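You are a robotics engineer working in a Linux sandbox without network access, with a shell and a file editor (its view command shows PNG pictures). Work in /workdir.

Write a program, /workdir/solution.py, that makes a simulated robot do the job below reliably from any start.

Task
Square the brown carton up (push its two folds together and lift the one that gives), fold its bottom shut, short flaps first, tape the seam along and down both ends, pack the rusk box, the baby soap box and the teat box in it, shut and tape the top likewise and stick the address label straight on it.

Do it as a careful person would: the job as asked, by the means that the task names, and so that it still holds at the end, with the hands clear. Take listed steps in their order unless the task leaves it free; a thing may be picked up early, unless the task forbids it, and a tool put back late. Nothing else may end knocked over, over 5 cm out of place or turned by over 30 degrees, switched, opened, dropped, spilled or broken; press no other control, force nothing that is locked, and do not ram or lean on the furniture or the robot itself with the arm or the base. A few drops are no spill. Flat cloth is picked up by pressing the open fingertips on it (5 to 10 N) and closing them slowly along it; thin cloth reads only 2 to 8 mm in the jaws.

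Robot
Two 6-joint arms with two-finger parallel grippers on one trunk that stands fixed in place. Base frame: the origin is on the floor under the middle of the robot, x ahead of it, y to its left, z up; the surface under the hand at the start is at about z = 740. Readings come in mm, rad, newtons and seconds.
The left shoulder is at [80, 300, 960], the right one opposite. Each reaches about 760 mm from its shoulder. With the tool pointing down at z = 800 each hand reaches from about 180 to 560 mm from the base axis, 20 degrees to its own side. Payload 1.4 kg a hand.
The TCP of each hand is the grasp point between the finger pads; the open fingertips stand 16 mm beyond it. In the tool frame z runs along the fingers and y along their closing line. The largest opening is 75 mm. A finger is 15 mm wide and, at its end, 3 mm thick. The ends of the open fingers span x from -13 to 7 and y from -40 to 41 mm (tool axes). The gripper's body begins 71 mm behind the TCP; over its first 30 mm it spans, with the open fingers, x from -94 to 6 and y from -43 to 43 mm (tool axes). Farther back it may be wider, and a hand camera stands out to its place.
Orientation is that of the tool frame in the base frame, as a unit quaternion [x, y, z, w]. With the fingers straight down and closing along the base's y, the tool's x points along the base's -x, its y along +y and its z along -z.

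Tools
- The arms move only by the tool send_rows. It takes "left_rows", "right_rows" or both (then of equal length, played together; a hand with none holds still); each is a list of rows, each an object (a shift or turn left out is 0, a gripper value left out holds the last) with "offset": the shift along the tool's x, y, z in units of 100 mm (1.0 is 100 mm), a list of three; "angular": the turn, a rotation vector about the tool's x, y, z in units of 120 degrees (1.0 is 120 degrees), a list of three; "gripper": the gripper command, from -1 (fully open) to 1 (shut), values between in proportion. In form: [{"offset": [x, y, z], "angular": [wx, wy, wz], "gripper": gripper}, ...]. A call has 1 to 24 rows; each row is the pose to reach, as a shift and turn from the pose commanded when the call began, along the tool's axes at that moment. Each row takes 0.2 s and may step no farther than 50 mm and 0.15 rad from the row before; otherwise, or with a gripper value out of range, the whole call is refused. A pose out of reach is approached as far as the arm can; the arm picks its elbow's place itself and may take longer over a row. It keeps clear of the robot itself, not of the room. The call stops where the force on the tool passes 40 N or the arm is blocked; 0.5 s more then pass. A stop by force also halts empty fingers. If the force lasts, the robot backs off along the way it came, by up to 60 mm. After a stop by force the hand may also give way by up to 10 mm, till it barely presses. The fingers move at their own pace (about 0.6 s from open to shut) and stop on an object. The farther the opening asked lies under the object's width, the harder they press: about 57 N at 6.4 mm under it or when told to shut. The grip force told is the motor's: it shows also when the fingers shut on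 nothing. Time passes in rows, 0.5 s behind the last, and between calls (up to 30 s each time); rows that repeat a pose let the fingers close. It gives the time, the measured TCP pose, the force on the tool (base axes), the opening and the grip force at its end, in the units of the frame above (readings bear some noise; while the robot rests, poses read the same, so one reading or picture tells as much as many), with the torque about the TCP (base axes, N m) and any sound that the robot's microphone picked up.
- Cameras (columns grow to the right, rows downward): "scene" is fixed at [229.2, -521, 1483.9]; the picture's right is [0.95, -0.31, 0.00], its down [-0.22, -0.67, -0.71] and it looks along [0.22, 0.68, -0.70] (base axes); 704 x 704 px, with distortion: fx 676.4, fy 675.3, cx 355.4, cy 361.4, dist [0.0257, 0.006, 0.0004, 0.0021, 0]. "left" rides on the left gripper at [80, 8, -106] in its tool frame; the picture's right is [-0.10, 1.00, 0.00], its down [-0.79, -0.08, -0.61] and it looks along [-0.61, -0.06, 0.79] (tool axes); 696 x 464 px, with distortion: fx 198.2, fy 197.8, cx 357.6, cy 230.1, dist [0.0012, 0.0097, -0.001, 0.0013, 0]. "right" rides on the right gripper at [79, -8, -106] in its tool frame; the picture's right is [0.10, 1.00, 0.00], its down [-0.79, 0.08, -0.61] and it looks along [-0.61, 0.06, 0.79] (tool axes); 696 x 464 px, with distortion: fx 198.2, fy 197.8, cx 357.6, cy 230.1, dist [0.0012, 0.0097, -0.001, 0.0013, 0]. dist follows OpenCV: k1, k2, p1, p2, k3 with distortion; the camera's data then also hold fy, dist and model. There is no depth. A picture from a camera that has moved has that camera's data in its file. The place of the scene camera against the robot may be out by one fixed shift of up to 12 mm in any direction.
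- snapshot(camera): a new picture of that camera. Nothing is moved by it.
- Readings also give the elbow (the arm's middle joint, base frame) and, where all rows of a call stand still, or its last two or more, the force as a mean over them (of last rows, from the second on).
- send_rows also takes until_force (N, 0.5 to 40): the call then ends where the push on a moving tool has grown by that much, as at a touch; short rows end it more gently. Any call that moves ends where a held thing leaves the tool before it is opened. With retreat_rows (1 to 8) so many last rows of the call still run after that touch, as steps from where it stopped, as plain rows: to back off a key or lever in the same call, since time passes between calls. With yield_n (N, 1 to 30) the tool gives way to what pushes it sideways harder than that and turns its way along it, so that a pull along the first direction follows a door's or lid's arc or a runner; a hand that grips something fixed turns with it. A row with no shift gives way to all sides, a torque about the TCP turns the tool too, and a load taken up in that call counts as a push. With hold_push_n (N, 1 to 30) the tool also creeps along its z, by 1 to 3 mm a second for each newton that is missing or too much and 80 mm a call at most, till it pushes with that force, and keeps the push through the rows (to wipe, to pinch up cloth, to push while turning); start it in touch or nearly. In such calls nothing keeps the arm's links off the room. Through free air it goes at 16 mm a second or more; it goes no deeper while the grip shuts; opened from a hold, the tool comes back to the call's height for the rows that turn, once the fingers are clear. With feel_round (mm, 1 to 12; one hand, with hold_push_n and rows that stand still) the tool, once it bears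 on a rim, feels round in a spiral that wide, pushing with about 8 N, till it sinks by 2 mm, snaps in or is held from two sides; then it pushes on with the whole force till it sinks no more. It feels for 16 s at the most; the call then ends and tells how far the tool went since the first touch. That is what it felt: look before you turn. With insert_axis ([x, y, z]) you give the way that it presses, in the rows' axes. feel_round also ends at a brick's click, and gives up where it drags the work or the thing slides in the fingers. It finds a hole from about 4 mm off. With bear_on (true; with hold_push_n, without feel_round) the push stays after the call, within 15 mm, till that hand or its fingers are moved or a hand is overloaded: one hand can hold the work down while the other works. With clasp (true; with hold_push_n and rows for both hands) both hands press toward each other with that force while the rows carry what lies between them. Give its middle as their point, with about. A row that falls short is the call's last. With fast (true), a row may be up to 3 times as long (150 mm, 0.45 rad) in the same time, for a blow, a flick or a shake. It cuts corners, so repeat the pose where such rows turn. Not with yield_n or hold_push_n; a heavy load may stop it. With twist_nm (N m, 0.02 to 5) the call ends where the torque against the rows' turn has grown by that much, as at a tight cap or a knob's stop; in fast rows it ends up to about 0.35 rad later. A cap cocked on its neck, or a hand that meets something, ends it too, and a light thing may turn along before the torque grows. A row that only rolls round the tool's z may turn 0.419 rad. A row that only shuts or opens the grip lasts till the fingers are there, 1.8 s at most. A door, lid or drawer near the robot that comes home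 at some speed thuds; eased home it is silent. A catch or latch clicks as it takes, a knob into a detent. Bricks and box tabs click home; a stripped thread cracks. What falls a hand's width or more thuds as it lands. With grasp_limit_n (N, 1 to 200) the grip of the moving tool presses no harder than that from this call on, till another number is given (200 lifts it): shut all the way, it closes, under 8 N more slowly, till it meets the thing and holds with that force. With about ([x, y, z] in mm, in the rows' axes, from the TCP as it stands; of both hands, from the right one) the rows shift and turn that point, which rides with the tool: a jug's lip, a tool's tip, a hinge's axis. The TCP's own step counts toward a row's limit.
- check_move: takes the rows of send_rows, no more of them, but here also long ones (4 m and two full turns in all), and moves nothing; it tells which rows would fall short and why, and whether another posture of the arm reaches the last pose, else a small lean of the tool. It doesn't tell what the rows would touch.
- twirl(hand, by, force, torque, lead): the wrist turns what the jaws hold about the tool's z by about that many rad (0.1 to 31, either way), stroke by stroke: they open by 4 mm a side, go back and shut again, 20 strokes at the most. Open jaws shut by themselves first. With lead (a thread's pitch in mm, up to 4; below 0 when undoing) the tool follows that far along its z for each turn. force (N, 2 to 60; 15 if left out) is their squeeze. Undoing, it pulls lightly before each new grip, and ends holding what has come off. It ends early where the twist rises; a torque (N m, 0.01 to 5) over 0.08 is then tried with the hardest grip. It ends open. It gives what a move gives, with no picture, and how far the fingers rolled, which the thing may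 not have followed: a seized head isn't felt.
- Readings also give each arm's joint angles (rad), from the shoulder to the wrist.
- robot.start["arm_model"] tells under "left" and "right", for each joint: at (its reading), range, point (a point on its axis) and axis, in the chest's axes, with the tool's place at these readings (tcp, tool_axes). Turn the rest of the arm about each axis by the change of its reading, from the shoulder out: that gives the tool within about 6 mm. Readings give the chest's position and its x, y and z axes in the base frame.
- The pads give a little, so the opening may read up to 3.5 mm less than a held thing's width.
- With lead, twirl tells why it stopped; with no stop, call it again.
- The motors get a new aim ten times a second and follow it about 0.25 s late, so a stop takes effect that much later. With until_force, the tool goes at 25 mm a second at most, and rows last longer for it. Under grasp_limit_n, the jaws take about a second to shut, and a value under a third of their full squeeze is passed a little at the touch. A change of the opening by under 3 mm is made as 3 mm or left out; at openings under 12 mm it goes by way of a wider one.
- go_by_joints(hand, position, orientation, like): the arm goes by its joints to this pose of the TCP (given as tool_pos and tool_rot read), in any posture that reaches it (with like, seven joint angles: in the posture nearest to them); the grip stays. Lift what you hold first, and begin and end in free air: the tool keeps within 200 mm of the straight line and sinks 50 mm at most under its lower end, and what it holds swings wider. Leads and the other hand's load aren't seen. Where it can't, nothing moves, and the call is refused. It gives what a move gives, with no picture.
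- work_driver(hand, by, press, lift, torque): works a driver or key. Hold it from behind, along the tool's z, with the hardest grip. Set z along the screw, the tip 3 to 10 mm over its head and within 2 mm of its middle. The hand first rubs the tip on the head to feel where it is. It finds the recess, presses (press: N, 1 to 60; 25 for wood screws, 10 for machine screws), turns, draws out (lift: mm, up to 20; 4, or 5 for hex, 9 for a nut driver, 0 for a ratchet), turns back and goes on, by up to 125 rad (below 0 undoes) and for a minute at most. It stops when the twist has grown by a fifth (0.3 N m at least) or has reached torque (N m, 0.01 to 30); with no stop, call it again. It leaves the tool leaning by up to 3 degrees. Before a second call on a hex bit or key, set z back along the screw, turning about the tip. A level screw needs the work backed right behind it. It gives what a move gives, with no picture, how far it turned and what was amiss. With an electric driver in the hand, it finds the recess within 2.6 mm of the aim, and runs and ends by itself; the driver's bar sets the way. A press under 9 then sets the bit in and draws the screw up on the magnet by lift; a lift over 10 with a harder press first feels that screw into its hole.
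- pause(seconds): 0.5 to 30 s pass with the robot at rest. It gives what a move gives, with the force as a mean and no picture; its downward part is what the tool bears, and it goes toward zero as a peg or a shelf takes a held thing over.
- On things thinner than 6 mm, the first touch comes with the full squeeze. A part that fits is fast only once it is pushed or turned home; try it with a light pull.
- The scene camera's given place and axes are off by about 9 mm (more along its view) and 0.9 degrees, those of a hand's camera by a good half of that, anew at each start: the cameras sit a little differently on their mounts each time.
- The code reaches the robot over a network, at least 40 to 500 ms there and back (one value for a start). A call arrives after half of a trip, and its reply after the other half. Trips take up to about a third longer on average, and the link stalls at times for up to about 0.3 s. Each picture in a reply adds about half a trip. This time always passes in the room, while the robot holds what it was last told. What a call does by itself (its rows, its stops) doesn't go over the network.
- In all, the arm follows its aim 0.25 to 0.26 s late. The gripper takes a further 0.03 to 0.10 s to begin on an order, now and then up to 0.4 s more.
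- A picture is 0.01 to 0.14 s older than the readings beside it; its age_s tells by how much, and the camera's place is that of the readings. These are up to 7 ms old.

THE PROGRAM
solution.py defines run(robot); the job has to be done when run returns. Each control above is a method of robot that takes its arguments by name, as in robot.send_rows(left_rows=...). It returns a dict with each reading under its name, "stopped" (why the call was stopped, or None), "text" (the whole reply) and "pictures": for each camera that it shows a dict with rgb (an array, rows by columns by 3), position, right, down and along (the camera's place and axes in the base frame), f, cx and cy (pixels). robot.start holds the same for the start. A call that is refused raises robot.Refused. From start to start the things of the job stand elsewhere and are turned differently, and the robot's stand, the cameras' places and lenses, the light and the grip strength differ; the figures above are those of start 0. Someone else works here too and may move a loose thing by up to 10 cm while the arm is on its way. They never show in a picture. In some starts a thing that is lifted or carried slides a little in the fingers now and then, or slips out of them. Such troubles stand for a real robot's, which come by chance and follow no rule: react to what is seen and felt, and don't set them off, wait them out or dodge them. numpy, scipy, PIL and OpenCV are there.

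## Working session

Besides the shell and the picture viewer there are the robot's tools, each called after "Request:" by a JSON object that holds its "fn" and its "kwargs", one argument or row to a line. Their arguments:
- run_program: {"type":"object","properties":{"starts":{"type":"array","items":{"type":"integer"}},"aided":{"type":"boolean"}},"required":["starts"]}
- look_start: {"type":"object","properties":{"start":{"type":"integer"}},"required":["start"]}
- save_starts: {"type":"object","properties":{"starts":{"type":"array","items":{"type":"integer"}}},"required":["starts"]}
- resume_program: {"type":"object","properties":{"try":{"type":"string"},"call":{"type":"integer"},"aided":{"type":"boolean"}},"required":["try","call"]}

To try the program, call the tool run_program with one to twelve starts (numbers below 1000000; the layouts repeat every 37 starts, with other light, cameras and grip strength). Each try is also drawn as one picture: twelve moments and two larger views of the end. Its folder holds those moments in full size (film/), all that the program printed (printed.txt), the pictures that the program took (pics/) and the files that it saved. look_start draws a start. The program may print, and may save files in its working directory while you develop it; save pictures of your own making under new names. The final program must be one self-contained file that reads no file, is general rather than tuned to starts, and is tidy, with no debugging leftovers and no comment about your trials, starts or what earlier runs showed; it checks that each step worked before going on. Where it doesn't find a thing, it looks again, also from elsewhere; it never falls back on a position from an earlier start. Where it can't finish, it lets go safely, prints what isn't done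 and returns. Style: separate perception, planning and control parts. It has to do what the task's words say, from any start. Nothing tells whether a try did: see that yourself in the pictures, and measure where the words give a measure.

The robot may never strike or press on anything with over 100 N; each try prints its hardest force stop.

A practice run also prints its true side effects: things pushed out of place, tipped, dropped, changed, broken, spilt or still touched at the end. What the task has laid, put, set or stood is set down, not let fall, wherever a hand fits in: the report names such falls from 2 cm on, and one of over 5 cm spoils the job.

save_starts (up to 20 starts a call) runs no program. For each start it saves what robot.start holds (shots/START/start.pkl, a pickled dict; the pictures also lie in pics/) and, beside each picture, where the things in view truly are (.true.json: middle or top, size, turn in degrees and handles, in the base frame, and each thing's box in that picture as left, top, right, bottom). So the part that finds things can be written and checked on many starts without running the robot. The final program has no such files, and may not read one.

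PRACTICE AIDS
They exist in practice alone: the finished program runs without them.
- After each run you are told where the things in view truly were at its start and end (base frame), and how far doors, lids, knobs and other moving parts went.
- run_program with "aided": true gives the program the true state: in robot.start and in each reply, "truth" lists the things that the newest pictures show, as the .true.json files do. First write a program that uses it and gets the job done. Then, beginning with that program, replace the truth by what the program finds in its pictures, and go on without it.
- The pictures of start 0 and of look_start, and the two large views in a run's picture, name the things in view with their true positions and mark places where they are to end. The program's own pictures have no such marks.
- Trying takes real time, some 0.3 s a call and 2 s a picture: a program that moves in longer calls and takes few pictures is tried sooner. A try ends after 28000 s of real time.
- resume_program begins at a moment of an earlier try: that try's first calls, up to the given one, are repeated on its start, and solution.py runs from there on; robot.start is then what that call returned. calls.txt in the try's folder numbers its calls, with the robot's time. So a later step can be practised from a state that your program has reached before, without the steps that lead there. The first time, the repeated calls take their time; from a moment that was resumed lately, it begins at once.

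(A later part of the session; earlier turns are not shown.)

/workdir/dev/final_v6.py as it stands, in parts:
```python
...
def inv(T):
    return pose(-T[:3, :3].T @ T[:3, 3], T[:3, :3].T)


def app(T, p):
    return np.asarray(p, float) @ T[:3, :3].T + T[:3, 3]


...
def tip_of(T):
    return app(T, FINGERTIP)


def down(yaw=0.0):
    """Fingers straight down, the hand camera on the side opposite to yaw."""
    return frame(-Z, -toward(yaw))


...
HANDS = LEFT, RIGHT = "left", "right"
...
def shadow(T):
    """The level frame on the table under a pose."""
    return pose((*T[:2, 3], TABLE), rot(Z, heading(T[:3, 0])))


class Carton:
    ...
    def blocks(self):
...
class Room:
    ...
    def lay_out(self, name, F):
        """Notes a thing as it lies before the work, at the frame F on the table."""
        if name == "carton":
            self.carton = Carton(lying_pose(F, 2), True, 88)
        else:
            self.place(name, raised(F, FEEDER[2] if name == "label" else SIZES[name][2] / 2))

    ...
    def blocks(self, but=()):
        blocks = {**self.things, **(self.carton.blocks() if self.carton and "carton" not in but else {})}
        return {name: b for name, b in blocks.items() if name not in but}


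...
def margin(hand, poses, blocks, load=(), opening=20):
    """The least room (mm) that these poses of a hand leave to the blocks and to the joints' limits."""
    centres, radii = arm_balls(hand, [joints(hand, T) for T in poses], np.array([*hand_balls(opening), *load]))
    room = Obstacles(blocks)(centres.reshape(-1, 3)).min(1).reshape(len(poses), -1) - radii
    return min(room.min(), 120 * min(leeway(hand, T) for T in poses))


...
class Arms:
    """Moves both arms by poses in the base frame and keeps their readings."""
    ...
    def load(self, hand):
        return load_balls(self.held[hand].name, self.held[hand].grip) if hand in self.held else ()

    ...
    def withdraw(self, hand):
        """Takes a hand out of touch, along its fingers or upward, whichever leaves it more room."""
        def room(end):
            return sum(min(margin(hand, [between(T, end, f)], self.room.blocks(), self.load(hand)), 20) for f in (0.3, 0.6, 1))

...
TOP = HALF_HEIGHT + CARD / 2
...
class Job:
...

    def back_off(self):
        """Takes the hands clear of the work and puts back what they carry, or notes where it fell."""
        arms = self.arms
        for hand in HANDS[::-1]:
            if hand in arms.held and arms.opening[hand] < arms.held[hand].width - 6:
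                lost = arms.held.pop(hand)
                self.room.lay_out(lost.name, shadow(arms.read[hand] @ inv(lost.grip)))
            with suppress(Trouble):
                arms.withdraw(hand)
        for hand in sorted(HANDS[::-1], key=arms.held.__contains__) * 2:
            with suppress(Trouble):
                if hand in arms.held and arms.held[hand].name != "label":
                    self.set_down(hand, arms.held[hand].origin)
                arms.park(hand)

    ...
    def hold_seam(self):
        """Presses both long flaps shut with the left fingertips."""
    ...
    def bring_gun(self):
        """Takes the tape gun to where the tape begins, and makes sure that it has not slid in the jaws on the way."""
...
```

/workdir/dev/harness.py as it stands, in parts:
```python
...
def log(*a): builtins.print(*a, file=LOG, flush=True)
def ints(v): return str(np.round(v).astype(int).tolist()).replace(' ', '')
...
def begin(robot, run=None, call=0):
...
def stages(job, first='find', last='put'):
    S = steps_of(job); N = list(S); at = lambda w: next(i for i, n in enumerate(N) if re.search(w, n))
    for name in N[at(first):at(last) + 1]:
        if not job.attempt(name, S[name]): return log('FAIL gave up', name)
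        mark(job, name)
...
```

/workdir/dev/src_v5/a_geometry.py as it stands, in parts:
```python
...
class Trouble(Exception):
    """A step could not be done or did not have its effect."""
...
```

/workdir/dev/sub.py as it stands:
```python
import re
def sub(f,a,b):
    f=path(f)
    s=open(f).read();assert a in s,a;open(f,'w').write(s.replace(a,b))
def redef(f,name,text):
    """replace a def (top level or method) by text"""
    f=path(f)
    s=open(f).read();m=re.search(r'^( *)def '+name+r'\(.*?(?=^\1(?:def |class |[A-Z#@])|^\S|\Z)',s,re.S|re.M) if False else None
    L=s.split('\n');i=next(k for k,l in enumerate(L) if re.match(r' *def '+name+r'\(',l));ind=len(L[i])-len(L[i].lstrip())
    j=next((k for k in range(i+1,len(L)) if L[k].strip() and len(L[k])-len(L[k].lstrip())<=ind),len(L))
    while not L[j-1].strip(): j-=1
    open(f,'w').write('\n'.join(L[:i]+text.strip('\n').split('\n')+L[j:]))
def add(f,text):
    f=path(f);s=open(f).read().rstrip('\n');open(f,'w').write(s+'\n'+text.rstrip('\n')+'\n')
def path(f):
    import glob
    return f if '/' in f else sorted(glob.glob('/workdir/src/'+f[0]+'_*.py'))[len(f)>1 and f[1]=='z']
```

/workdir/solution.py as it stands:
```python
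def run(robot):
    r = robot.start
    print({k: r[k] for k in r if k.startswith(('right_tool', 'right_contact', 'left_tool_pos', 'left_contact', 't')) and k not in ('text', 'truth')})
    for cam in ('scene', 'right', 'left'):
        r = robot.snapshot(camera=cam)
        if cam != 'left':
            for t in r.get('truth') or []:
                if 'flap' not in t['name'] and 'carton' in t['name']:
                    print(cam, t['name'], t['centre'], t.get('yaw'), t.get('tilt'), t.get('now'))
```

```bash
cd /workdir && cp dev/final_v6.py solution.py && cp -r src dev/src_v6 && cat dev/inject.py; cat dev/dry.py | head -60; grep -n "^def margin" -A14 src/*.py; grep -n "let_spring\|\.taped" src/*.py; for r in $(ls runs | sort -n | tail -75); do [ -f runs/$r/log.txt ] && echo $r $(grep -h "^== fold the" runs/$r/log.txt | tr '\n' ' '); done; cat trial.py
```

```text
def trial(robot):
    job = begin(robot); g = globals()
    c = [t for t in robot.start['truth'] if t['name'] == 'baby soap box'][0]['centre']
    if not (c[0] < 443 and abs(c[1] - 170) < 2 and [t for t in robot.start['truth'] if t['name'] == 'teat box'][0]['centre'][:2] in ([365, 344], [441, 357])): return stages(job)
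    A = robot.start['truth'] and [t for t in robot.start['truth'] if t['name'] == 'baby soap box'][0]['centre'][0] < 420
    plan = ['clasp#6', 'far long 58', 'pressed', 'near long 80'] if A else ['far long 58', 'pressed', 'near long 80', 'clasp#5', 'carried', 'near short 130', 'far short 90']
    count = [0]
    def hook(name, at):
        f = g[name]
        def h(*a, **k):
            f(*a, **k)
            if plan and not DRY and str(a[at]).startswith(plan[0].split('#')[0]):
                count[0] += 1
                if count[0] >= int((plan[0] + '#1').split('#')[1]): count[0] = 0; raise Trouble('injected ' + plan.pop(0))
        g[name] = h
    hook('note', 1); hook('fold_note', 2)
    stages(job, last='tape the top')
"""dry run: kinematics only. usage: dry.py [run call]"""
import sys,os,pickle,runpy,copy; sys.path.insert(0,'/workdir/dev')
import numpy as np
from kin import *
class Refused(Exception): pass
class Fake:
    Refused=Refused
    def __init__(s,run=None,call=None,start=6):
        s.base=pickle.load(open(f'/workdir/shots/{start}/start.pkl','rb'));s.t=0.0
        s.T={h:pose(s.base[h+'_tool_pos'],Rot.from_quat(s.base[h+'_tool_rot']).as_matrix()) for h in SIDE};s.W={h:75. for h in SIDE}
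        import json
        s.truth=[t for c in ('left','right','scene') for t in json.load(open(f'/workdir/shots/{start}/pics/000_{c}.true.json'))['things']]+[{'name': 'blue tape gun', 'centre': [414.0, -451.0, 769.0], 'size': [307.0, 125.0, 58.0], 'yaw': -6.0, 'tilt': 0, 'foot_top_z': [740.0, 798.0], 'handles': [[319.0, -458.0, 769.0]]}]
        if run:
            s.t=float([l.split()[1] for l in open(f'/workdir/runs/{run}/calls.txt') if l.split()[0]==str(call)][0])
            for e in pickle.load(open(f'/workdir/runs/{run}/cmds.pkl','rb')):
                if e[0]<=s.t+.05: s.T={h:T.copy() for h,T in e[1].items()}
        s.start=s.reply();s.low=9
    def reply(s):
        r=dict(s.base,t=s.t,stopped=None,truth=s.truth,text='')
        for h in SIDE:
            r[h+'_tool_pos']=s.T[h][:3,3].tolist();r[h+'_tool_rot']=Rot.from_matrix(s.T[h][:3,:3]).as_quat().tolist();r[h+'_joint angles']=np.insert(ik(h,s.T[h])[0],2,0).tolist();r[h+'_width']=s.W[h]
        return r
    def send_rows(s,left_rows=None,right_rows=None,**k):
        for h,rows in (('left',left_rows),('right',right_rows)):
            if rows:
                T0=s.T[h]
                for r in rows:
                    s.T[h]=T0@pose(np.array(r.get('offset',[0,0,0]))*100,Rot.from_rotvec(np.array(r.get('angular',[0,0,0]))*np.radians(120)).as_matrix())
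                    s.low=min(s.low,margin(h,s.T[h])[0])
                    if 'gripper' in r: s.W[h]=(1-r['gripper'])*37.5
        s.t+=0.2*len(left_rows or right_rows)+.8;return s.reply()
    def go_by_joints(s,hand,position,orientation,**k):
        s.T[hand]=pose(position,Rot.from_quat(orientation).as_matrix());s.t+=3;return s.reply()
    def pause(s,seconds): s.t+=seconds;return s.reply()
    def snapshot(s,camera): s.t+=.4;return s.reply()
if __name__=='__main__':
    os.makedirs('/tmp/dry',exist_ok=True);os.chdir('/tmp/dry');P=print
    import builtins,traceback
    f=Fake(*sys.argv[1:3])
    try: runpy.run_path('/workdir/solution.py')['run'](f);P('dry ok t',round(f.t),'lowest margin',round(f.low,3))
    except Exception: builtins.print=P;P(''.join([l for l in traceback.format_exc().splitlines(True) if 'solution.py' in l or 'Error' in l]))
src/c_room.py:175:def margin(hand, poses, blocks, load=(), opening=20):
src/c_room.py-176-    """The least room (mm) that these poses of a hand leave to the blocks and to the joints' limits."""
src/c_room.py-177-    centres, radii = arm_balls(hand, [joints(hand, T) for T in poses], np.array([*hand_balls(opening), *load]))
src/c_room.py-178-    room = Obstacles(blocks)(centres.reshape(-1, 3)).min(1).reshape(len(poses), -1) - radii
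src/c_room.py-179-    return min(room.min(), 120 * min(leeway(hand, T) for T in poses))
src/c_room.py-180-
src/c_room.py-181-
src/c_room.py-182-LATTICE = np.mgrid[-1:1:9j, -1:1:9j, -1:1:7j].reshape(3, -1).T
src/c_room.py-183-
src/c_room.py-184-
src/c_room.py-185-def distance(one, blocks):
src/c_room.py-186-    """How far one block is from the nearest of the others."""
src/c_room.py-187-    return Obstacles(blocks)(app(one[0], LATTICE * one[1])).min()
src/c_room.py-188-
src/c_room.py-189-
src/c_room.py:63:        self.other_end_open, self.taped = other_end_open, False
src/c_room.py:69:    def let_spring(self):
src/e_vision.py:313:            if name == "carton" and self.room.carton.taped:
src/g_job.py:376:        if not carton.taped:
src/g_job.py:377:            carton.let_spring()
src/g_job.py:446:        self.room.carton.taped = True
src/g_job.py:577:            carton.let_spring()
src/g_job.py:591:        if self.room.carton.taped and self.is_taped():
117_start592018 == fold the bottom: call 210 t 451
117_start712345 == fold the bottom: call 158 t 340
117_start934567 == fold the bottom: call 160 t 388
121_start934567
122_start934567
123_start934567
124_start934567
125_start934567
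126_start934567
128_start934567
129_start934567
134_start575634 == fold the bottom: call 158 t 376
135_start575634
136_start575634
138_start821631
139_start821631
140_start821631
141_start821631
142_start18
143_start21
144_start15
145_start14 == fold the bottom: call 158 t 319
145_start33 == fold the bottom: call 220 t 445
145_start36 == fold the bottom: call 158 t 377
145_start575634 == fold the bottom: call 158 t 381
145_start821631 == fold the bottom: call 161 t 387
145_start833577 == fold the bottom: call 195 t 399
145_start969015 == fold the bottom: call 164 t 336
def trial(robot): stages(begin(robot), "find", "turn the")
```

```bash
cd /workdir && python3 - <<'EOF'
import sys; sys.path.insert(0,'/workdir/dev')
from sub import *
sub('c','''    def let_spring(self):
        """Long flaps that nothing holds do not stay down."""
''','''    def would_spring(self):
        return not self.taped and max(self.flaps["near long"], self.flaps["far long"]) > 50

    def let_spring(self):
        """Long flaps that nothing holds do not stay down."""
''')
sub('g','''    def back_off(self):
        """Takes the hands clear of the work and puts back what they carry, or notes where it fell."""
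        arms = self.arms
        for hand in HANDS[::-1]:
            if hand in arms.held and arms.opening[hand] < arms.held[hand].width - 6:
                lost = arms.held.pop(hand)
                self.room.lay_out(lost.name, shadow(arms.read[hand] @ inv(lost.grip)))
            with suppress(Trouble):
                arms.withdraw(hand)
''','''    def withdraw_hands(self):
        """Takes both hands out of touch, and on out of the way of flaps that spring up after them."""
        for hand in HANDS[::-1]:
            with suppress(Trouble):
                self.arms.withdraw(hand)
        if self.room.carton and self.room.carton.would_spring():
            self.room.carton.let_spring()
            self.withdraw_hands()

    def back_off(self):
        """Takes the hands clear of the work and puts back what they carry, or notes where it fell."""
        arms = self.arms
        for hand in HANDS:
            if hand in arms.held and arms.opening[hand] < arms.held[hand].width - 6:
                lost = arms.held.pop(hand)
                self.room.lay_out(lost.name, shadow(arms.read[hand] @ inv(lost.grip)))
        self.withdraw_hands()
''')
EOF
cat > trial.py <<'EOF'
def trial(robot):
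    job = begin(robot, os.environ['R'], int(os.environ['C'])); a = job.arms
    job.hold_seam(); job.bring_gun(); C = job.room.carton.pose
    w = Arms.withdraw
    def ww(s, h):
        w(s, h); log('withdrawn', h, ints(app(inv(C), tip_of(a.read[h])) - TOP * Z), a.opening[h], round(margin(h, [a.read[h]], job.room.blocks(), a.load(h), 0)), round(margin(h, [a.read[h]], job.room.blocks(), a.load(h), a.opening[h])))
    Arms.withdraw = ww
    log('before', ints(app(inv(C), tip_of(a.read[LEFT])) - TOP * Z), a.opening[LEFT])
    job.back_off()
EOF
for f in src/[a-h]_*.py dev/harness.py trial.py; do cat $f; echo; echo; done > solution.py
for rc in "145_start14 158" "145_start33 220" "145_start36 158" "145_start969015 164"; do set -- $rc; R=$1 C=$2 python3 dev/dry.py; grep -A20 "^before\|FAIL" /tmp/dry/log.txt; done; cp dev/final_v6.py solution.py
```

```text
dry ok t 64 lowest margin 0.153
before [-85,0,-19] 41.5
withdrawn right [236,24,133] 0.0 25 25
  ! withdraw_hands:1743 m0.72 {'l:carton': -20, 'l:near short': -2, 'l:near long': 0, 'l:far long': 0}
withdrawn left [-98,0,38] 53.5 35 35
withdrawn right [236,24,133] 0.0 25 25
  ! withdraw_hands:1743 m0.51 {'l:near long': 0, 'l:far long': 0}
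withdrawn left [-112,0,94] 65.5 48 46
  ! set_down:1733 m0.39 {'r:table': 2}
lowered 0 0.0
  ! let_go:1728 m0.39 {'r:table': 7, 'r:gun': -26}
  ! set_down:1735 m0.39 {'r:gun': -28}
dry ok t 63 lowest margin 0.233
before [-85,0,-19] 41.5
withdrawn right [236,24,133] 0.0 25 25
  ! withdraw_hands:1743 m0.71 {'l:carton': -20, 'l:near short': -1, 'l:near long': -1, 'l:far long': -1}
withdrawn left [-98,0,37] 53.5 35 35
withdrawn right [236,24,133] 0.0 25 25
  ! withdraw_hands:1743 m0.50 {'l:near long': 0, 'l:far long': -1}
withdrawn left [-112,0,94] 65.5 48 46
  ! set_down:1733 m0.69 {'r:table': 2}
lowered 0 0.0
  ! let_go:1728 m0.69 {'r:table': 7, 'r:gun': -26}
  ! set_down:1735 m0.69 {'r:gun': -28}
dry ok t 64 lowest margin 0.24
before [-85,0,-19] 41.5
withdrawn right [236,24,133] 0.0 25 25
  ! withdraw_hands:1743 m0.72 {'l:carton': -20, 'l:near short': -2, 'l:near long': 0, 'l:far long': 0}
withdrawn left [-98,0,38] 53.5 35 35
withdrawn right [236,24,133] 0.0 25 25
  ! withdraw_hands:1743 m0.51 {'l:near long': 0, 'l:far long': 0}
withdrawn left [-112,0,94] 65.5 48 46
  ! set_down:1733 m0.40 {'r:table': 2}
lowered 0 0.0
  ! let_go:1728 m0.40 {'r:table': 7, 'r:gun': -26}
  ! set_down:1735 m0.40 {'r:gun': -28}
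dry ok t 64 lowest margin 0.203
before [-85,0,-19] 41.5
withdrawn right [236,24,133] 0.0 25 25
  ! withdraw_hands:1743 m0.72 {'l:carton': -20, 'l:near short': -2, 'l:near long': 0, 'l:far long': 0}
withdrawn left [-98,0,38] 53.5 35 35
withdrawn right [236,24,133] 0.0 25 25
  ! withdraw_hands:1743 m0.51 {'l:near long': 0, 'l:far long': 0}
withdrawn left [-112,0,94] 65.5 48 46
  ! set_down:1733 m0.40 {'r:table': 2}
lowered 0 0.0
  ! let_go:1728 m0.40 {'r:table': 7, 'r:gun': -26}
  ! set_down:1735 m0.40 {'r:gun': -28}
```

```bash
cd /workdir && cat > trial.py <<'EOF'
def trial(robot):
    job = begin(robot); bring = Job.bring_gun; seen = []
    def forced(self):
        bring(self); seen.append(self.room.carton.other_end_open)
        if seen.count(seen[-1]) < 2: raise Trouble('injected slide')
    Job.bring_gun = forced
    stages(job, last='tape the top')
EOF
for f in src/[a-h]_*.py dev/harness.py trial.py; do cat $f; echo; echo; done > solution.py
```

```text
(no output)
```

Request:
{"fn": "run_program", "kwargs": {
  "starts": [493869,694432,14,33],
  "aided": true
}}

```text
start 493869: the program ran to its end; ended at 1016 s after 539 calls; force stops 0; side effects: none; picture: runs/148_start493869/film.png
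truly, at the start (base frame, mm): brown carton middle [384.0, -52.0, 742.0], turned -89.0 degrees; rusk box middle [262.0, 172.0, 760.0], turned -82.0 degrees; brown carton inside top [339.0, -52.0, 818.0], turned -89.0 degrees; baby soap box middle [391.0, 170.0, 756.0], turned -90.0 degrees; teat box middle [399.0, 297.0, 760.0], turned 49.0 degrees; address label middle [520.0, 190.0, 815.0], turned -90.0 degrees; brown carton front bottom flap middle [295.0, -53.0, 742.0], turned to 0.0 degrees (shut 90.0, open 0.0); brown carton left bottom flap middle [299.0, -18.0, 748.0], turned to 0.0 degrees (shut 90.0, open 0.0); brown carton left wall middle [384.0, -17.0, 748.0], turned to 2.0 degrees (shut 90.0, open 0.0); brown carton back bottom flap middle [297.0, -203.0, 751.0], turned to 0.0 degrees (shut 90.0, open 0.0); brown carton back wall middle [386.0, -202.0, 751.0], turned to 178.0 degrees (shut 90.0, open 0.0); brown carton left top flap middle [468.0, -16.0, 748.0], turned to 0.0 degrees (shut 90.0, open 0.0); brown carton front top flap middle [473.0, -51.0, 742.0], turned to 0.0 degrees (shut 90.0, open 0.0); brown carton right bottom flap middle [301.0, -238.0, 744.0], turned to -0.0 degrees (shut 90.0, open 0.0); brown carton right wall middle [386.0, -237.0, 744.0], turned to 2.0 degrees (shut 90.0, open 0.0); brown carton back top flap middle [475.0, -201.0, 751.0], turned to 0.0 degrees (shut 90.0, open 0.0)
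truly, at the end (base frame, mm): brown carton middle [408.0, -126.0, 792.0], turned 131.0 degrees; address label middle [520.0, 190.0, 815.0], turned -90.0 degrees; brown carton left wall middle [539.0, -160.0, 792.0], turned to 88.8 degrees (shut 90.0, open 0.0); brown carton left top flap middle [513.0, -132.0, 839.0], turned to 90.0 degrees (shut 90.0, open 0.0); brown carton front top flap middle [437.0, -102.0, 843.0], turned to 90.3 degrees (shut 90.0, open 0.0); brown carton back top flap middle [494.0, -49.0, 843.0], turned to 90.3 degrees (shut 90.0, open 0.0); brown carton back wall middle [523.0, -24.0, 792.0], turned to 91.2 degrees (shut 90.0, open 0.0); brown carton right top flap middle [418.0, -19.0, 839.0], turned to 90.0 degrees (shut 90.0, open 0.0); blue tape gun middle [396.0, -440.0, 769.0], turned -95.0 degrees; carton leaflet middle [737.0, -66.0, 873.0], turned -93.0 degrees; brown carton right wall middle [393.0, 10.0, 792.0], turned to 88.8 degrees (shut 90.0, open 0.0); label feeder middle [546.0, 190.0, 777.0], turned -90.0 degrees
truly, parts that move: brown carton front bottom flap turns from 90 (shut) to 0 (open) degrees: 0 at the start, -0.1 to 90.3 on the way, 90 at the end; brown carton left bottom flap turns from 90 (shut) to 0 (open) degrees: 0 at the start, -8.3 to 156.9 on the way, 89.7 at the end; brown carton left wall turns from 90 (shut) to 0 (open) degrees: 2 at the start, 2 to 135 on the way, 88.8 at the end; brown carton back bottom flap turns from 90 (shut) to 0 (open) degrees: 0 at the start, -1.5 to 90.3 on the way, 90 at the end; brown carton back wall turns from 90 (shut) to 0 (open) degrees: 178 at the start, 45 to 178 on the way, 91.2 at the end; brown carton left top flap turns from 90 (shut) to 0 (open) degrees: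 0 at the start, -0.8 to 91.7 on the way, 90 at the end; brown carton front top flap turns from 90 (shut) to 0 (open) degrees: 0 at the start, -2.2 to 90.3 on the way, 90.3 at the end; brown carton right bottom flap turns from 90 (shut) to 0 (open) degrees: -0 at the start, -0 to 93.3 on the way, 89.7 at the end
Trying to tape the bottom: injected slide
Trying to tape the top: injected slide

start 694432: the program ran to its end; ended at 1280 s after 567 calls; force stops 0; side effects: none; picture: runs/148_start694432/film.png
truly, at the start (base frame, mm): brown carton middle [436.0, 5.0, 742.0], turned -90.0 degrees; rusk box middle [318.0, 225.0, 760.0], turned -104.0 degrees; brown carton inside top [391.0, 5.0, 818.0], turned -90.0 degrees; baby soap box middle [441.0, 220.0, 756.0], turned -90.0 degrees; teat box middle [392.0, 394.0, 760.0], turned -53.0 degrees; address label middle [570.0, 240.0, 815.0], turned -90.0 degrees; brown carton left bottom flap middle [351.0, 40.0, 748.0], turned to 0.0 degrees (shut 90.0, open 0.0); brown carton front bottom flap middle [347.0, 5.0, 742.0], turned to 0.0 degrees (shut 90.0, open 0.0); brown carton back bottom flap middle [347.0, -145.0, 751.0], turned to 0.0 degrees (shut 90.0, open 0.0); brown carton left wall middle [436.0, 40.0, 748.0], turned to 2.0 degrees (shut 90.0, open 0.0); brown carton right bottom flap middle [351.0, -180.0, 744.0], turned to -0.0 degrees (shut 90.0, open 0.0); brown carton back wall middle [436.0, -145.0, 751.0], turned to 178.0 degrees (shut 90.0, open 0.0); brown carton right wall middle [436.0, -180.0, 744.0], turned to 2.0 degrees (shut 90.0, open 0.0); brown carton left top flap middle [521.0, 40.0, 748.0], turned to 0.0 degrees (shut 90.0, open 0.0); brown carton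 front top flap middle [525.0, 5.0, 742.0], turned to 0.0 degrees (shut 90.0, open 0.0); brown carton back top flap middle [525.0, -145.0, 751.0], turned to 0.0 degrees (shut 90.0, open 0.0)
truly, at the end (base frame, mm): brown carton middle [415.0, -129.0, 792.0], turned 131.0 degrees; address label middle [570.0, 240.0, 815.0], turned -90.0 degrees; brown carton left top flap middle [518.0, -132.0, 839.0], turned to 90.0 degrees (shut 90.0, open 0.0); brown carton left wall middle [545.0, -160.0, 792.0], turned to 87.5 degrees (shut 90.0, open 0.0); brown carton front top flap middle [444.0, -104.0, 843.0], turned to 90.3 degrees (shut 90.0, open 0.0); brown carton back top flap middle [498.0, -48.0, 843.0], turned to 90.3 degrees (shut 90.0, open 0.0); brown carton front bottom flap middle [444.0, -104.0, 742.0], turned to 90.0 degrees (shut 90.0, open 0.0); brown carton back wall middle [527.0, -23.0, 792.0], turned to 92.5 degrees (shut 90.0, open 0.0); brown carton right top flap middle [423.0, -19.0, 839.0], turned to 90.0 degrees (shut 90.0, open 0.0); blue tape gun middle [398.0, -441.0, 769.0], turned -96.0 degrees; brown carton right wall middle [397.0, 8.0, 792.0], turned to 87.5 degrees (shut 90.0, open 0.0); label feeder middle [596.0, 240.0, 777.0], turned -90.0 degrees; carton leaflet middle [795.0, -29.0, 873.0], turned -91.0 degrees
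truly, parts that move: brown carton left bottom flap turns from 90 (shut) to 0 (open) degrees: 0 at the start, -8.6 to 158.2 on the way, 89.7 at the end; brown carton front bottom flap turns from 90 (shut) to 0 (open) degrees: 0 at the start, -0.3 to 90.3 on the way, 90 at the end; brown carton back bottom flap turns from 90 (shut) to 0 (open) degrees: 0 at the start, -1.4 to 90.3 on the way, 90 at the end; brown carton left wall turns from 90 (shut) to 0 (open) degrees: 2 at the start, 2 to 135 on the way, 87.5 at the end; brown carton right bottom flap turns from 90 (shut) to 0 (open) degrees: -0 at the start, -0 to 94.3 on the way, 89.7 at the end; brown carton back wall turns from 90 (shut) to 0 (open) degrees: 178 at the start, 45 to 178 on the way, 92.5 at the end; brown carton right wall turns from 90 (shut) to 0 (open) degrees: 2 at the start, 2 to 135 on the way, 87.5 at the end; brown carton left top flap turns from 90 (shut) to 0 (open) degrees: 0 at the start, -1 to 93.4 on the way, 90 at the end
Trying to tape the bottom: injected slide
Trying to tape the top: stopped in row 9 (right hand): the held thing left the tool; the commanded pose is now the measured one
Trying to tape the top: injected slide

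start 14: the program ran to its end; ended at 950 s after 537 calls; force stops 0; side effects: none; picture: runs/148_start14/film.png
truly, at the start (base frame, mm): brown carton middle [386.0, -45.0, 742.0], turned -90.0 degrees; rusk box middle [296.0, 170.0, 760.0], turned -90.0 degrees; brown carton inside top [341.0, -45.0, 818.0], turned -90.0 degrees; baby soap box middle [391.0, 170.0, 756.0], turned -90.0 degrees; teat box middle [365.0, 344.0, 760.0], turned -52.0 degrees; address label middle [520.0, 190.0, 815.0], turned -90.0 degrees; brown carton left bottom flap middle [301.0, -10.0, 748.0], turned to 0.0 degrees (shut 90.0, open 0.0); brown carton front bottom flap middle [297.0, -45.0, 742.0], turned to 0.0 degrees (shut 90.0, open 0.0); brown carton left wall middle [386.0, -10.0, 748.0], turned to 2.0 degrees (shut 90.0, open 0.0); brown carton back bottom flap middle [297.0, -195.0, 751.0], turned to 0.0 degrees (shut 90.0, open 0.0); brown carton back wall middle [386.0, -195.0, 751.0], turned to 178.0 degrees (shut 90.0, open 0.0); brown carton right bottom flap middle [301.0, -230.0, 744.0], turned to -0.0 degrees (shut 90.0, open 0.0); brown carton left top flap middle [471.0, -10.0, 748.0], turned to 0.0 degrees (shut 90.0, open 0.0); brown carton right wall middle [386.0, -230.0, 744.0], turned to 2.0 degrees (shut 90.0, open 0.0); brown carton front top flap middle [475.0, -45.0, 742.0], turned to 0.0 degrees (shut 90.0, open 0.0); label feeder middle [546.0, 190.0, 777.0], turned -90.0 degrees
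truly, at the end (base frame, mm): brown carton middle [416.0, -128.0, 792.0], turned 131.0 degrees; address label middle [520.0, 190.0, 815.0], turned -90.0 degrees; brown carton left wall middle [547.0, -161.0, 792.0], turned to 88.9 degrees (shut 90.0, open 0.0); brown carton left top flap middle [521.0, -133.0, 839.0], turned to 90.0 degrees (shut 90.0, open 0.0); brown carton front top flap middle [445.0, -103.0, 843.0], turned to 90.3 degrees (shut 90.0, open 0.0); brown carton back top flap middle [501.0, -50.0, 843.0], turned to 90.3 degrees (shut 90.0, open 0.0); carton leaflet middle [740.0, -163.0, 873.0], turned -90.0 degrees; brown carton back wall middle [530.0, -25.0, 792.0], turned to 91.1 degrees (shut 90.0, open 0.0); brown carton right top flap middle [425.0, -21.0, 839.0], turned to 90.0 degrees (shut 90.0, open 0.0); blue tape gun middle [394.0, -442.0, 769.0], turned -96.0 degrees; brown carton right wall middle [400.0, 7.0, 792.0], turned to 88.9 degrees (shut 90.0, open 0.0); label feeder middle [546.0, 190.0, 777.0], turned -90.0 degrees
truly, parts that move: brown carton left bottom flap turns from 90 (shut) to 0 (open) degrees: 0 at the start, -9.6 to 158.7 on the way, 89.7 at the end; brown carton front bottom flap turns from 90 (shut) to 0 (open) degrees: 0 at the start, -2.6 to 90.3 on the way, 90 at the end; brown carton left wall turns from 90 (shut) to 0 (open) degrees: 2 at the start, 2 to 135 on the way, 88.9 at the end; brown carton back bottom flap turns from 90 (shut) to 0 (open) degrees: 0 at the start, -1.4 to 90.3 on the way, 90 at the end; brown carton back wall turns from 90 (shut) to 0 (open) degrees: 178 at the start, 45 to 178 on the way, 91.1 at the end; brown carton right bottom flap turns from 90 (shut) to 0 (open) degrees: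 -0 at the start, -0.6 to 94.7 on the way, 89.7 at the end; brown carton left top flap turns from 90 (shut) to 0 (open) degrees: 0 at the start, -0.5 to 95.1 on the way, 90 at the end; brown carton right wall turns from 90 (shut) to 0 (open) degrees: 2 at the start, 2 to 135 on the way, 88.9 at the end
Trying to tape the bottom: injected slide
Trying to tape the top: injected slide

start 33: the program ran to its end; ended at 1188 s after 621 calls; force stops 0; side effects: none; picture: runs/148_start33/film.png
truly, at the start (base frame, mm): brown carton middle [382.0, -234.0, 742.0], turned -135.0 degrees; rusk box middle [457.0, -5.0, 760.0], turned -136.0 degrees; brown carton inside top [351.0, -203.0, 818.0], turned -135.0 degrees; baby soap box middle [542.0, -82.0, 756.0], turned -143.0 degrees; teat box middle [628.0, 58.0, 760.0], turned -152.0 degrees; address label middle [643.0, -163.0, 815.0], turned -135.0 degrees; brown carton left bottom flap middle [347.0, -149.0, 748.0], turned to 0.0 degrees (shut 90.0, open 0.0); brown carton front bottom flap middle [320.0, -171.0, 742.0], turned to 0.0 degrees (shut 90.0, open 0.0); brown carton left wall middle [407.0, -209.0, 748.0], turned to 2.0 degrees (shut 90.0, open 0.0); brown carton back bottom flap middle [214.0, -277.0, 751.0], turned to 0.0 degrees (shut 90.0, open 0.0); brown carton back wall middle [276.0, -340.0, 751.0], turned to 178.0 degrees (shut 90.0, open 0.0); brown carton left top flap middle [467.0, -269.0, 748.0], turned to 0.0 degrees (shut 90.0, open 0.0); brown carton front top flap middle [445.0, -297.0, 742.0], turned to 0.0 degrees (shut 90.0, open 0.0); cooktop dial middle [550.0, 522.0, 887.0], turned to 210.0 degrees (shut 210.0, open 0.0); brown carton right bottom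 flap middle [192.0, -305.0, 744.0], turned to -0.0 degrees (shut 90.0, open 0.0); brown carton back top flap middle [339.0, -403.0, 751.0], turned to 0.0 degrees (shut 90.0, open 0.0)
truly, at the end (base frame, mm): brown carton middle [361.0, -164.0, 792.0], turned 121.0 degrees; address label middle [643.0, -163.0, 815.0], turned -135.0 degrees; brown carton left top flap middle [463.0, -186.0, 839.0], turned to 90.0 degrees (shut 90.0, open 0.0); brown carton left wall middle [484.0, -218.0, 792.0], turned to 88.8 degrees (shut 90.0, open 0.0); brown carton front top flap middle [393.0, -144.0, 843.0], turned to 90.3 degrees (shut 90.0, open 0.0); brown carton back top flap middle [457.0, -101.0, 843.0], turned to 90.3 degrees (shut 90.0, open 0.0); brown carton back wall middle [490.0, -81.0, 792.0], turned to 91.2 degrees (shut 90.0, open 0.0); brown carton right top flap middle [387.0, -59.0, 839.0], turned to 90.0 degrees (shut 90.0, open 0.0); label feeder middle [662.0, -181.0, 777.0], turned -135.0 degrees; carton leaflet middle [598.0, -518.0, 873.0], turned -139.0 degrees; blue tape gun middle [336.0, -426.0, 769.0], turned -111.0 degrees; brown carton right wall middle [367.0, -27.0, 792.0], turned to 88.8 degrees (shut 90.0, open 0.0)
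truly, parts that move: brown carton left bottom flap turns from 90 (shut) to 0 (open) degrees: 0 at the start, -9.7 to 158.7 on the way, 89.7 at the end; brown carton front bottom flap turns from 90 (shut) to 0 (open) degrees: 0 at the start, -2.3 to 90.3 on the way, 90 at the end; brown carton left wall turns from 90 (shut) to 0 (open) degrees: 2 at the start, 2 to 135 on the way, 88.8 at the end; brown carton back bottom flap turns from 90 (shut) to 0 (open) degrees: 0 at the start, -1.3 to 90.3 on the way, 90 at the end; brown carton back wall turns from 90 (shut) to 0 (open) degrees: 178 at the start, 45 to 178 on the way, 91.2 at the end; brown carton left top flap turns from 90 (shut) to 0 (open) degrees: 0 at the start, -1.7 to 92.4 on the way, 90 at the end; brown carton front top flap turns from 90 (shut) to 0 (open) degrees: 0 at the start, -3.6 to 90.3 on the way, 90.3 at the end; cooktop dial turns from 210 (shut) to 0 (open) degrees: 210 at the start, 210 to 210 on the way, 210 at the end
Trying to tape the bottom: injected slide
Trying to tape the top: injected slide
```

```bash
cd /workdir; cp dev/final_v6.py solution.py; for r in runs/148_*; do echo "## $r"; grep -E "TROUBLE|hold_seam|\] held|FAIL|^== tape" $r/log.txt | cut -c1-170; done
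```

```text
## runs/148_start14
@163 hold_seam l cart [35,28,16,13,4,20] [2,-1,0]~1 [2,90,90,38,52]
[332] held Le[13,-13,18]F[2,-2,-14] bb=90 fb=90 lb=90 lw=87 rb=90 d[-3,4,0] -1.0deg t90
TROUBLE @180 injected slide tape_end:2278 forced:2577
@199 hold_seam l cart [40,11,32,4,13,9] [1,-2,0]~2 [2,90,90,54,52]
[389] held Le[11,-10,18]F[3,-3,-17] bb=90 fb=90 lb=90 lw=87 rb=90 d[-2,0,0] 0.3deg t90
== tape the bottom: call 264 t 493
@435 hold_seam l cart [38,30,7,5,6,5] [-1,-2,0]~2 [-2,90,90,37,52]
[785] held Le[13,-15,19]F[2,-2,-15] bt=90 ft=90 lb=90 lt=90 lw=89 rt=90 d[-1,5,0] -1.4deg t90
TROUBLE @453 injected slide tape_end:2278 forced:2577
@473 hold_seam l cart [39,3,2,3,10,13] [0,-2,0]~2 [-2,90,90,53,52]
[846] held Le[12,-11,19]F[3,-3,-17] bt=90 ft=90 lb=90 lt=90 lw=89 rt=90 d[-2,1,0] 0.2deg t90
== tape the top: call 537 t 950
## runs/148_start33
@229 hold_seam l cart [33,30,32,10,10,2] [0,2,0]~3 [1,90,90,38,52]
[480] held Le[12,-13,17]F[2,-1,-12] bb=90 fb=90 lb=90 lw=87 rb=90 d[-2,2,0] -0.8deg t90
TROUBLE @247 injected slide tape_end:2278 forced:2577
@267 hold_seam l cart [37,26,36,10,11,4] [-1,4,0]~4 [0,90,90,54,52]
[545] held Le[9,-10,17]F[3,-3,-16] bb=90 fb=90 lb=90 lw=87 rb=90 d[0,-2,0] 0.3deg t90
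== tape the bottom: call 330 t 652
@517 hold_seam l cart [33,27,28,22,32,7] [-1,0,0]~2 [-1,90,90,38,52]
[1009] held Le[10,-17,18]F[2,-2,-15] bt=90 ft=90 lb=90 lt=90 lw=89 rt=90 d[0,4,0] -1.0deg t90
TROUBLE @534 injected slide tape_end:2278 forced:2577
@554 hold_seam l cart [35,34,7,18,12,10] [-2,2,0]~2 [-2,90,90,53,52]
[1073] held Le[9,-13,18]F[3,-3,-16] bt=90 ft=90 lb=90 lt=90 lw=89 rt=90 d[2,0,0] -0.1deg t90
== tape the top: call 621 t 1188
## runs/148_start493869
@163 hold_seam l cart [40,30,39,6,7,28] [1,-1,0]~2 [1,90,90,39,52]
[352] held Le[12,-14,18]F[2,-1,-14] bb=90 fb=90 lb=90 lw=88 rb=90 d[-2,6,0] -0.7deg t90
TROUBLE @181 injected slide tape_end:2278 forced:2577
@201 hold_seam l cart [42,12,41,25,4,7] [2,-1,0]~2 [2,90,90,53,52]
[415] held Le[10,-10,17]F[3,-3,-16] bb=90 fb=90 lb=90 lw=88 rb=90 d[-3,0,0] 0.8deg t90
== tape the bottom: call 264 t 522
@437 hold_seam l cart [37,33,37,10,3,5] [0,-2,0]~2 [-2,90,90,38,52]
[841] held Le[13,-16,19]F[2,-2,-14] bt=90 ft=90 lb=90 lt=90 lw=89 rt=90 d[-2,3,0] -1.0deg t90
TROUBLE @455 injected slide tape_end:2278 forced:2577
@475 hold_seam l cart [40,11,34,24,7,2] [0,-2,0]~2 [-2,90,90,52,53]
[907] held Le[11,-12,18]F[3,-3,-17] bt=90 ft=90 lb=90 lt=90 lw=89 rt=90 d[-1,1,0] 0.0deg t90
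== tape the top: call 539 t 1016
## runs/148_start694432
@163 hold_seam l cart [36,24,37,19,13,4] [-1,4,0]~5 [-1,90,90,39,52]
[416] held Le[12,-14,18]F[2,-2,-14] bb=90 fb=90 lb=90 lw=87 rb=90 d[3,4,0] -1.3deg t90
TROUBLE @181 injected slide tape_end:2278 forced:2577
@200 hold_seam l cart [38,8,38,11,35,9] [0,1,0]~2 [2,90,90,53,52]
[493] held Le[12,-10,17]F[3,-3,-16] bb=90 fb=90 lb=90 lw=88 rb=90 d[1,-1,0] 0.9deg t90
== tape the bottom: call 264 t 624
@437 hold_seam l cart [38,32,38,25,11,16] [0,2,0]~1 [-3,90,90,39,53]
[1004] held Le[14,-15,19]F[3,-2,-15] bt=90 fb=90 ft=90 lb=90 lt=90 lw=88 rt=90 d[2,1,0] -1.4deg t90
TROUBLE @451 stopped in row 9 (right hand): the held thing left the tool; the commanded pose is now the measured one tape_end:2278 forced:2576 bring_gun:2115 lift:727 lin
@462 hold_seam l cart [39,11,38,34,6,9] [-1,1,0]~1 [-3,90,90,53,52]
[1053] held Le[11,-11,18]F[3,-3,-17] bt=90 fb=90 ft=90 lb=90 lt=90 lw=88 rt=90 d[1,1,0] 0.0deg t90
TROUBLE @487 injected slide tape_end:2278 forced:2577
@506 hold_seam l cart [40,10,39,39,10,22] [-1,1,0]~1 [-3,90,90,53,53]
[1151] held Le[11,-11,19]F[3,-4,-18] bt=90 fb=90 ft=90 lb=90 lt=90 lw=88 rt=90 d[1,0,0] 0.1deg t90
== tape the top: call 567 t 1279
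```

```bash
cd /workdir && python3 dev/final.py dev/final_v7.py && cp dev/final_v7.py solution.py && diff dev/final_v6.py solution.py; python3 -m pyflakes solution.py 2>&1 | head; grep -nE "DRY|log\(|note\(|truth|open\(" solution.py | head; for s in 965348 324561 180080 421598 138728 544624 601172 770413 259907 888231; do ls runs | grep -c "start$s$"; done | tr '\n' ' '
```

```text
unused: []
2336 lines; longest 141
379a380,382
>     def would_spring(self):
>         return not self.taped and max(self.flaps["near long"], self.flaps["far long"]) > 50
> 
1725a1729,1737
>     def withdraw_hands(self):
>         """Takes both hands out of touch, and on out of the way of flaps that spring up after them."""
>         for hand in HANDS[::-1]:
>             with suppress(Trouble):
>                 self.arms.withdraw(hand)
>         if self.room.carton and self.room.carton.would_spring():
>             self.room.carton.let_spring()
>             self.withdraw_hands()
> 
1729c1741
<         for hand in HANDS[::-1]:
---
>         for hand in HANDS:
1733,1734c1745
<             with suppress(Trouble):
<                 arms.withdraw(hand)
---
>         self.withdraw_hands()
python3.13: No module named pyflakes
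747:        self.tone = cv2.GaussianBlur(np.log(self.rgb.astype(np.float32) + 20), (0, 0), 0.7)
929:    orange = np.stack([tones @ ORANGE, np.log(np.maximum(np.exp(tones) @ (2, -1, -1), 1))], -1)
1552:        if not self.can_open(self.flat):
1566:    def can_open(self, F):
1656:    def in_the_open(self, name):
1838:            return layout.can_open(F) and min(layout.opening_margins(F)) > 0
1845:        if not layout.can_open(footing(self.room.carton)):
2177:            goal, point = layout.in_the_open(name)
0 0 0 0 0 0 0 0 0 0 
```

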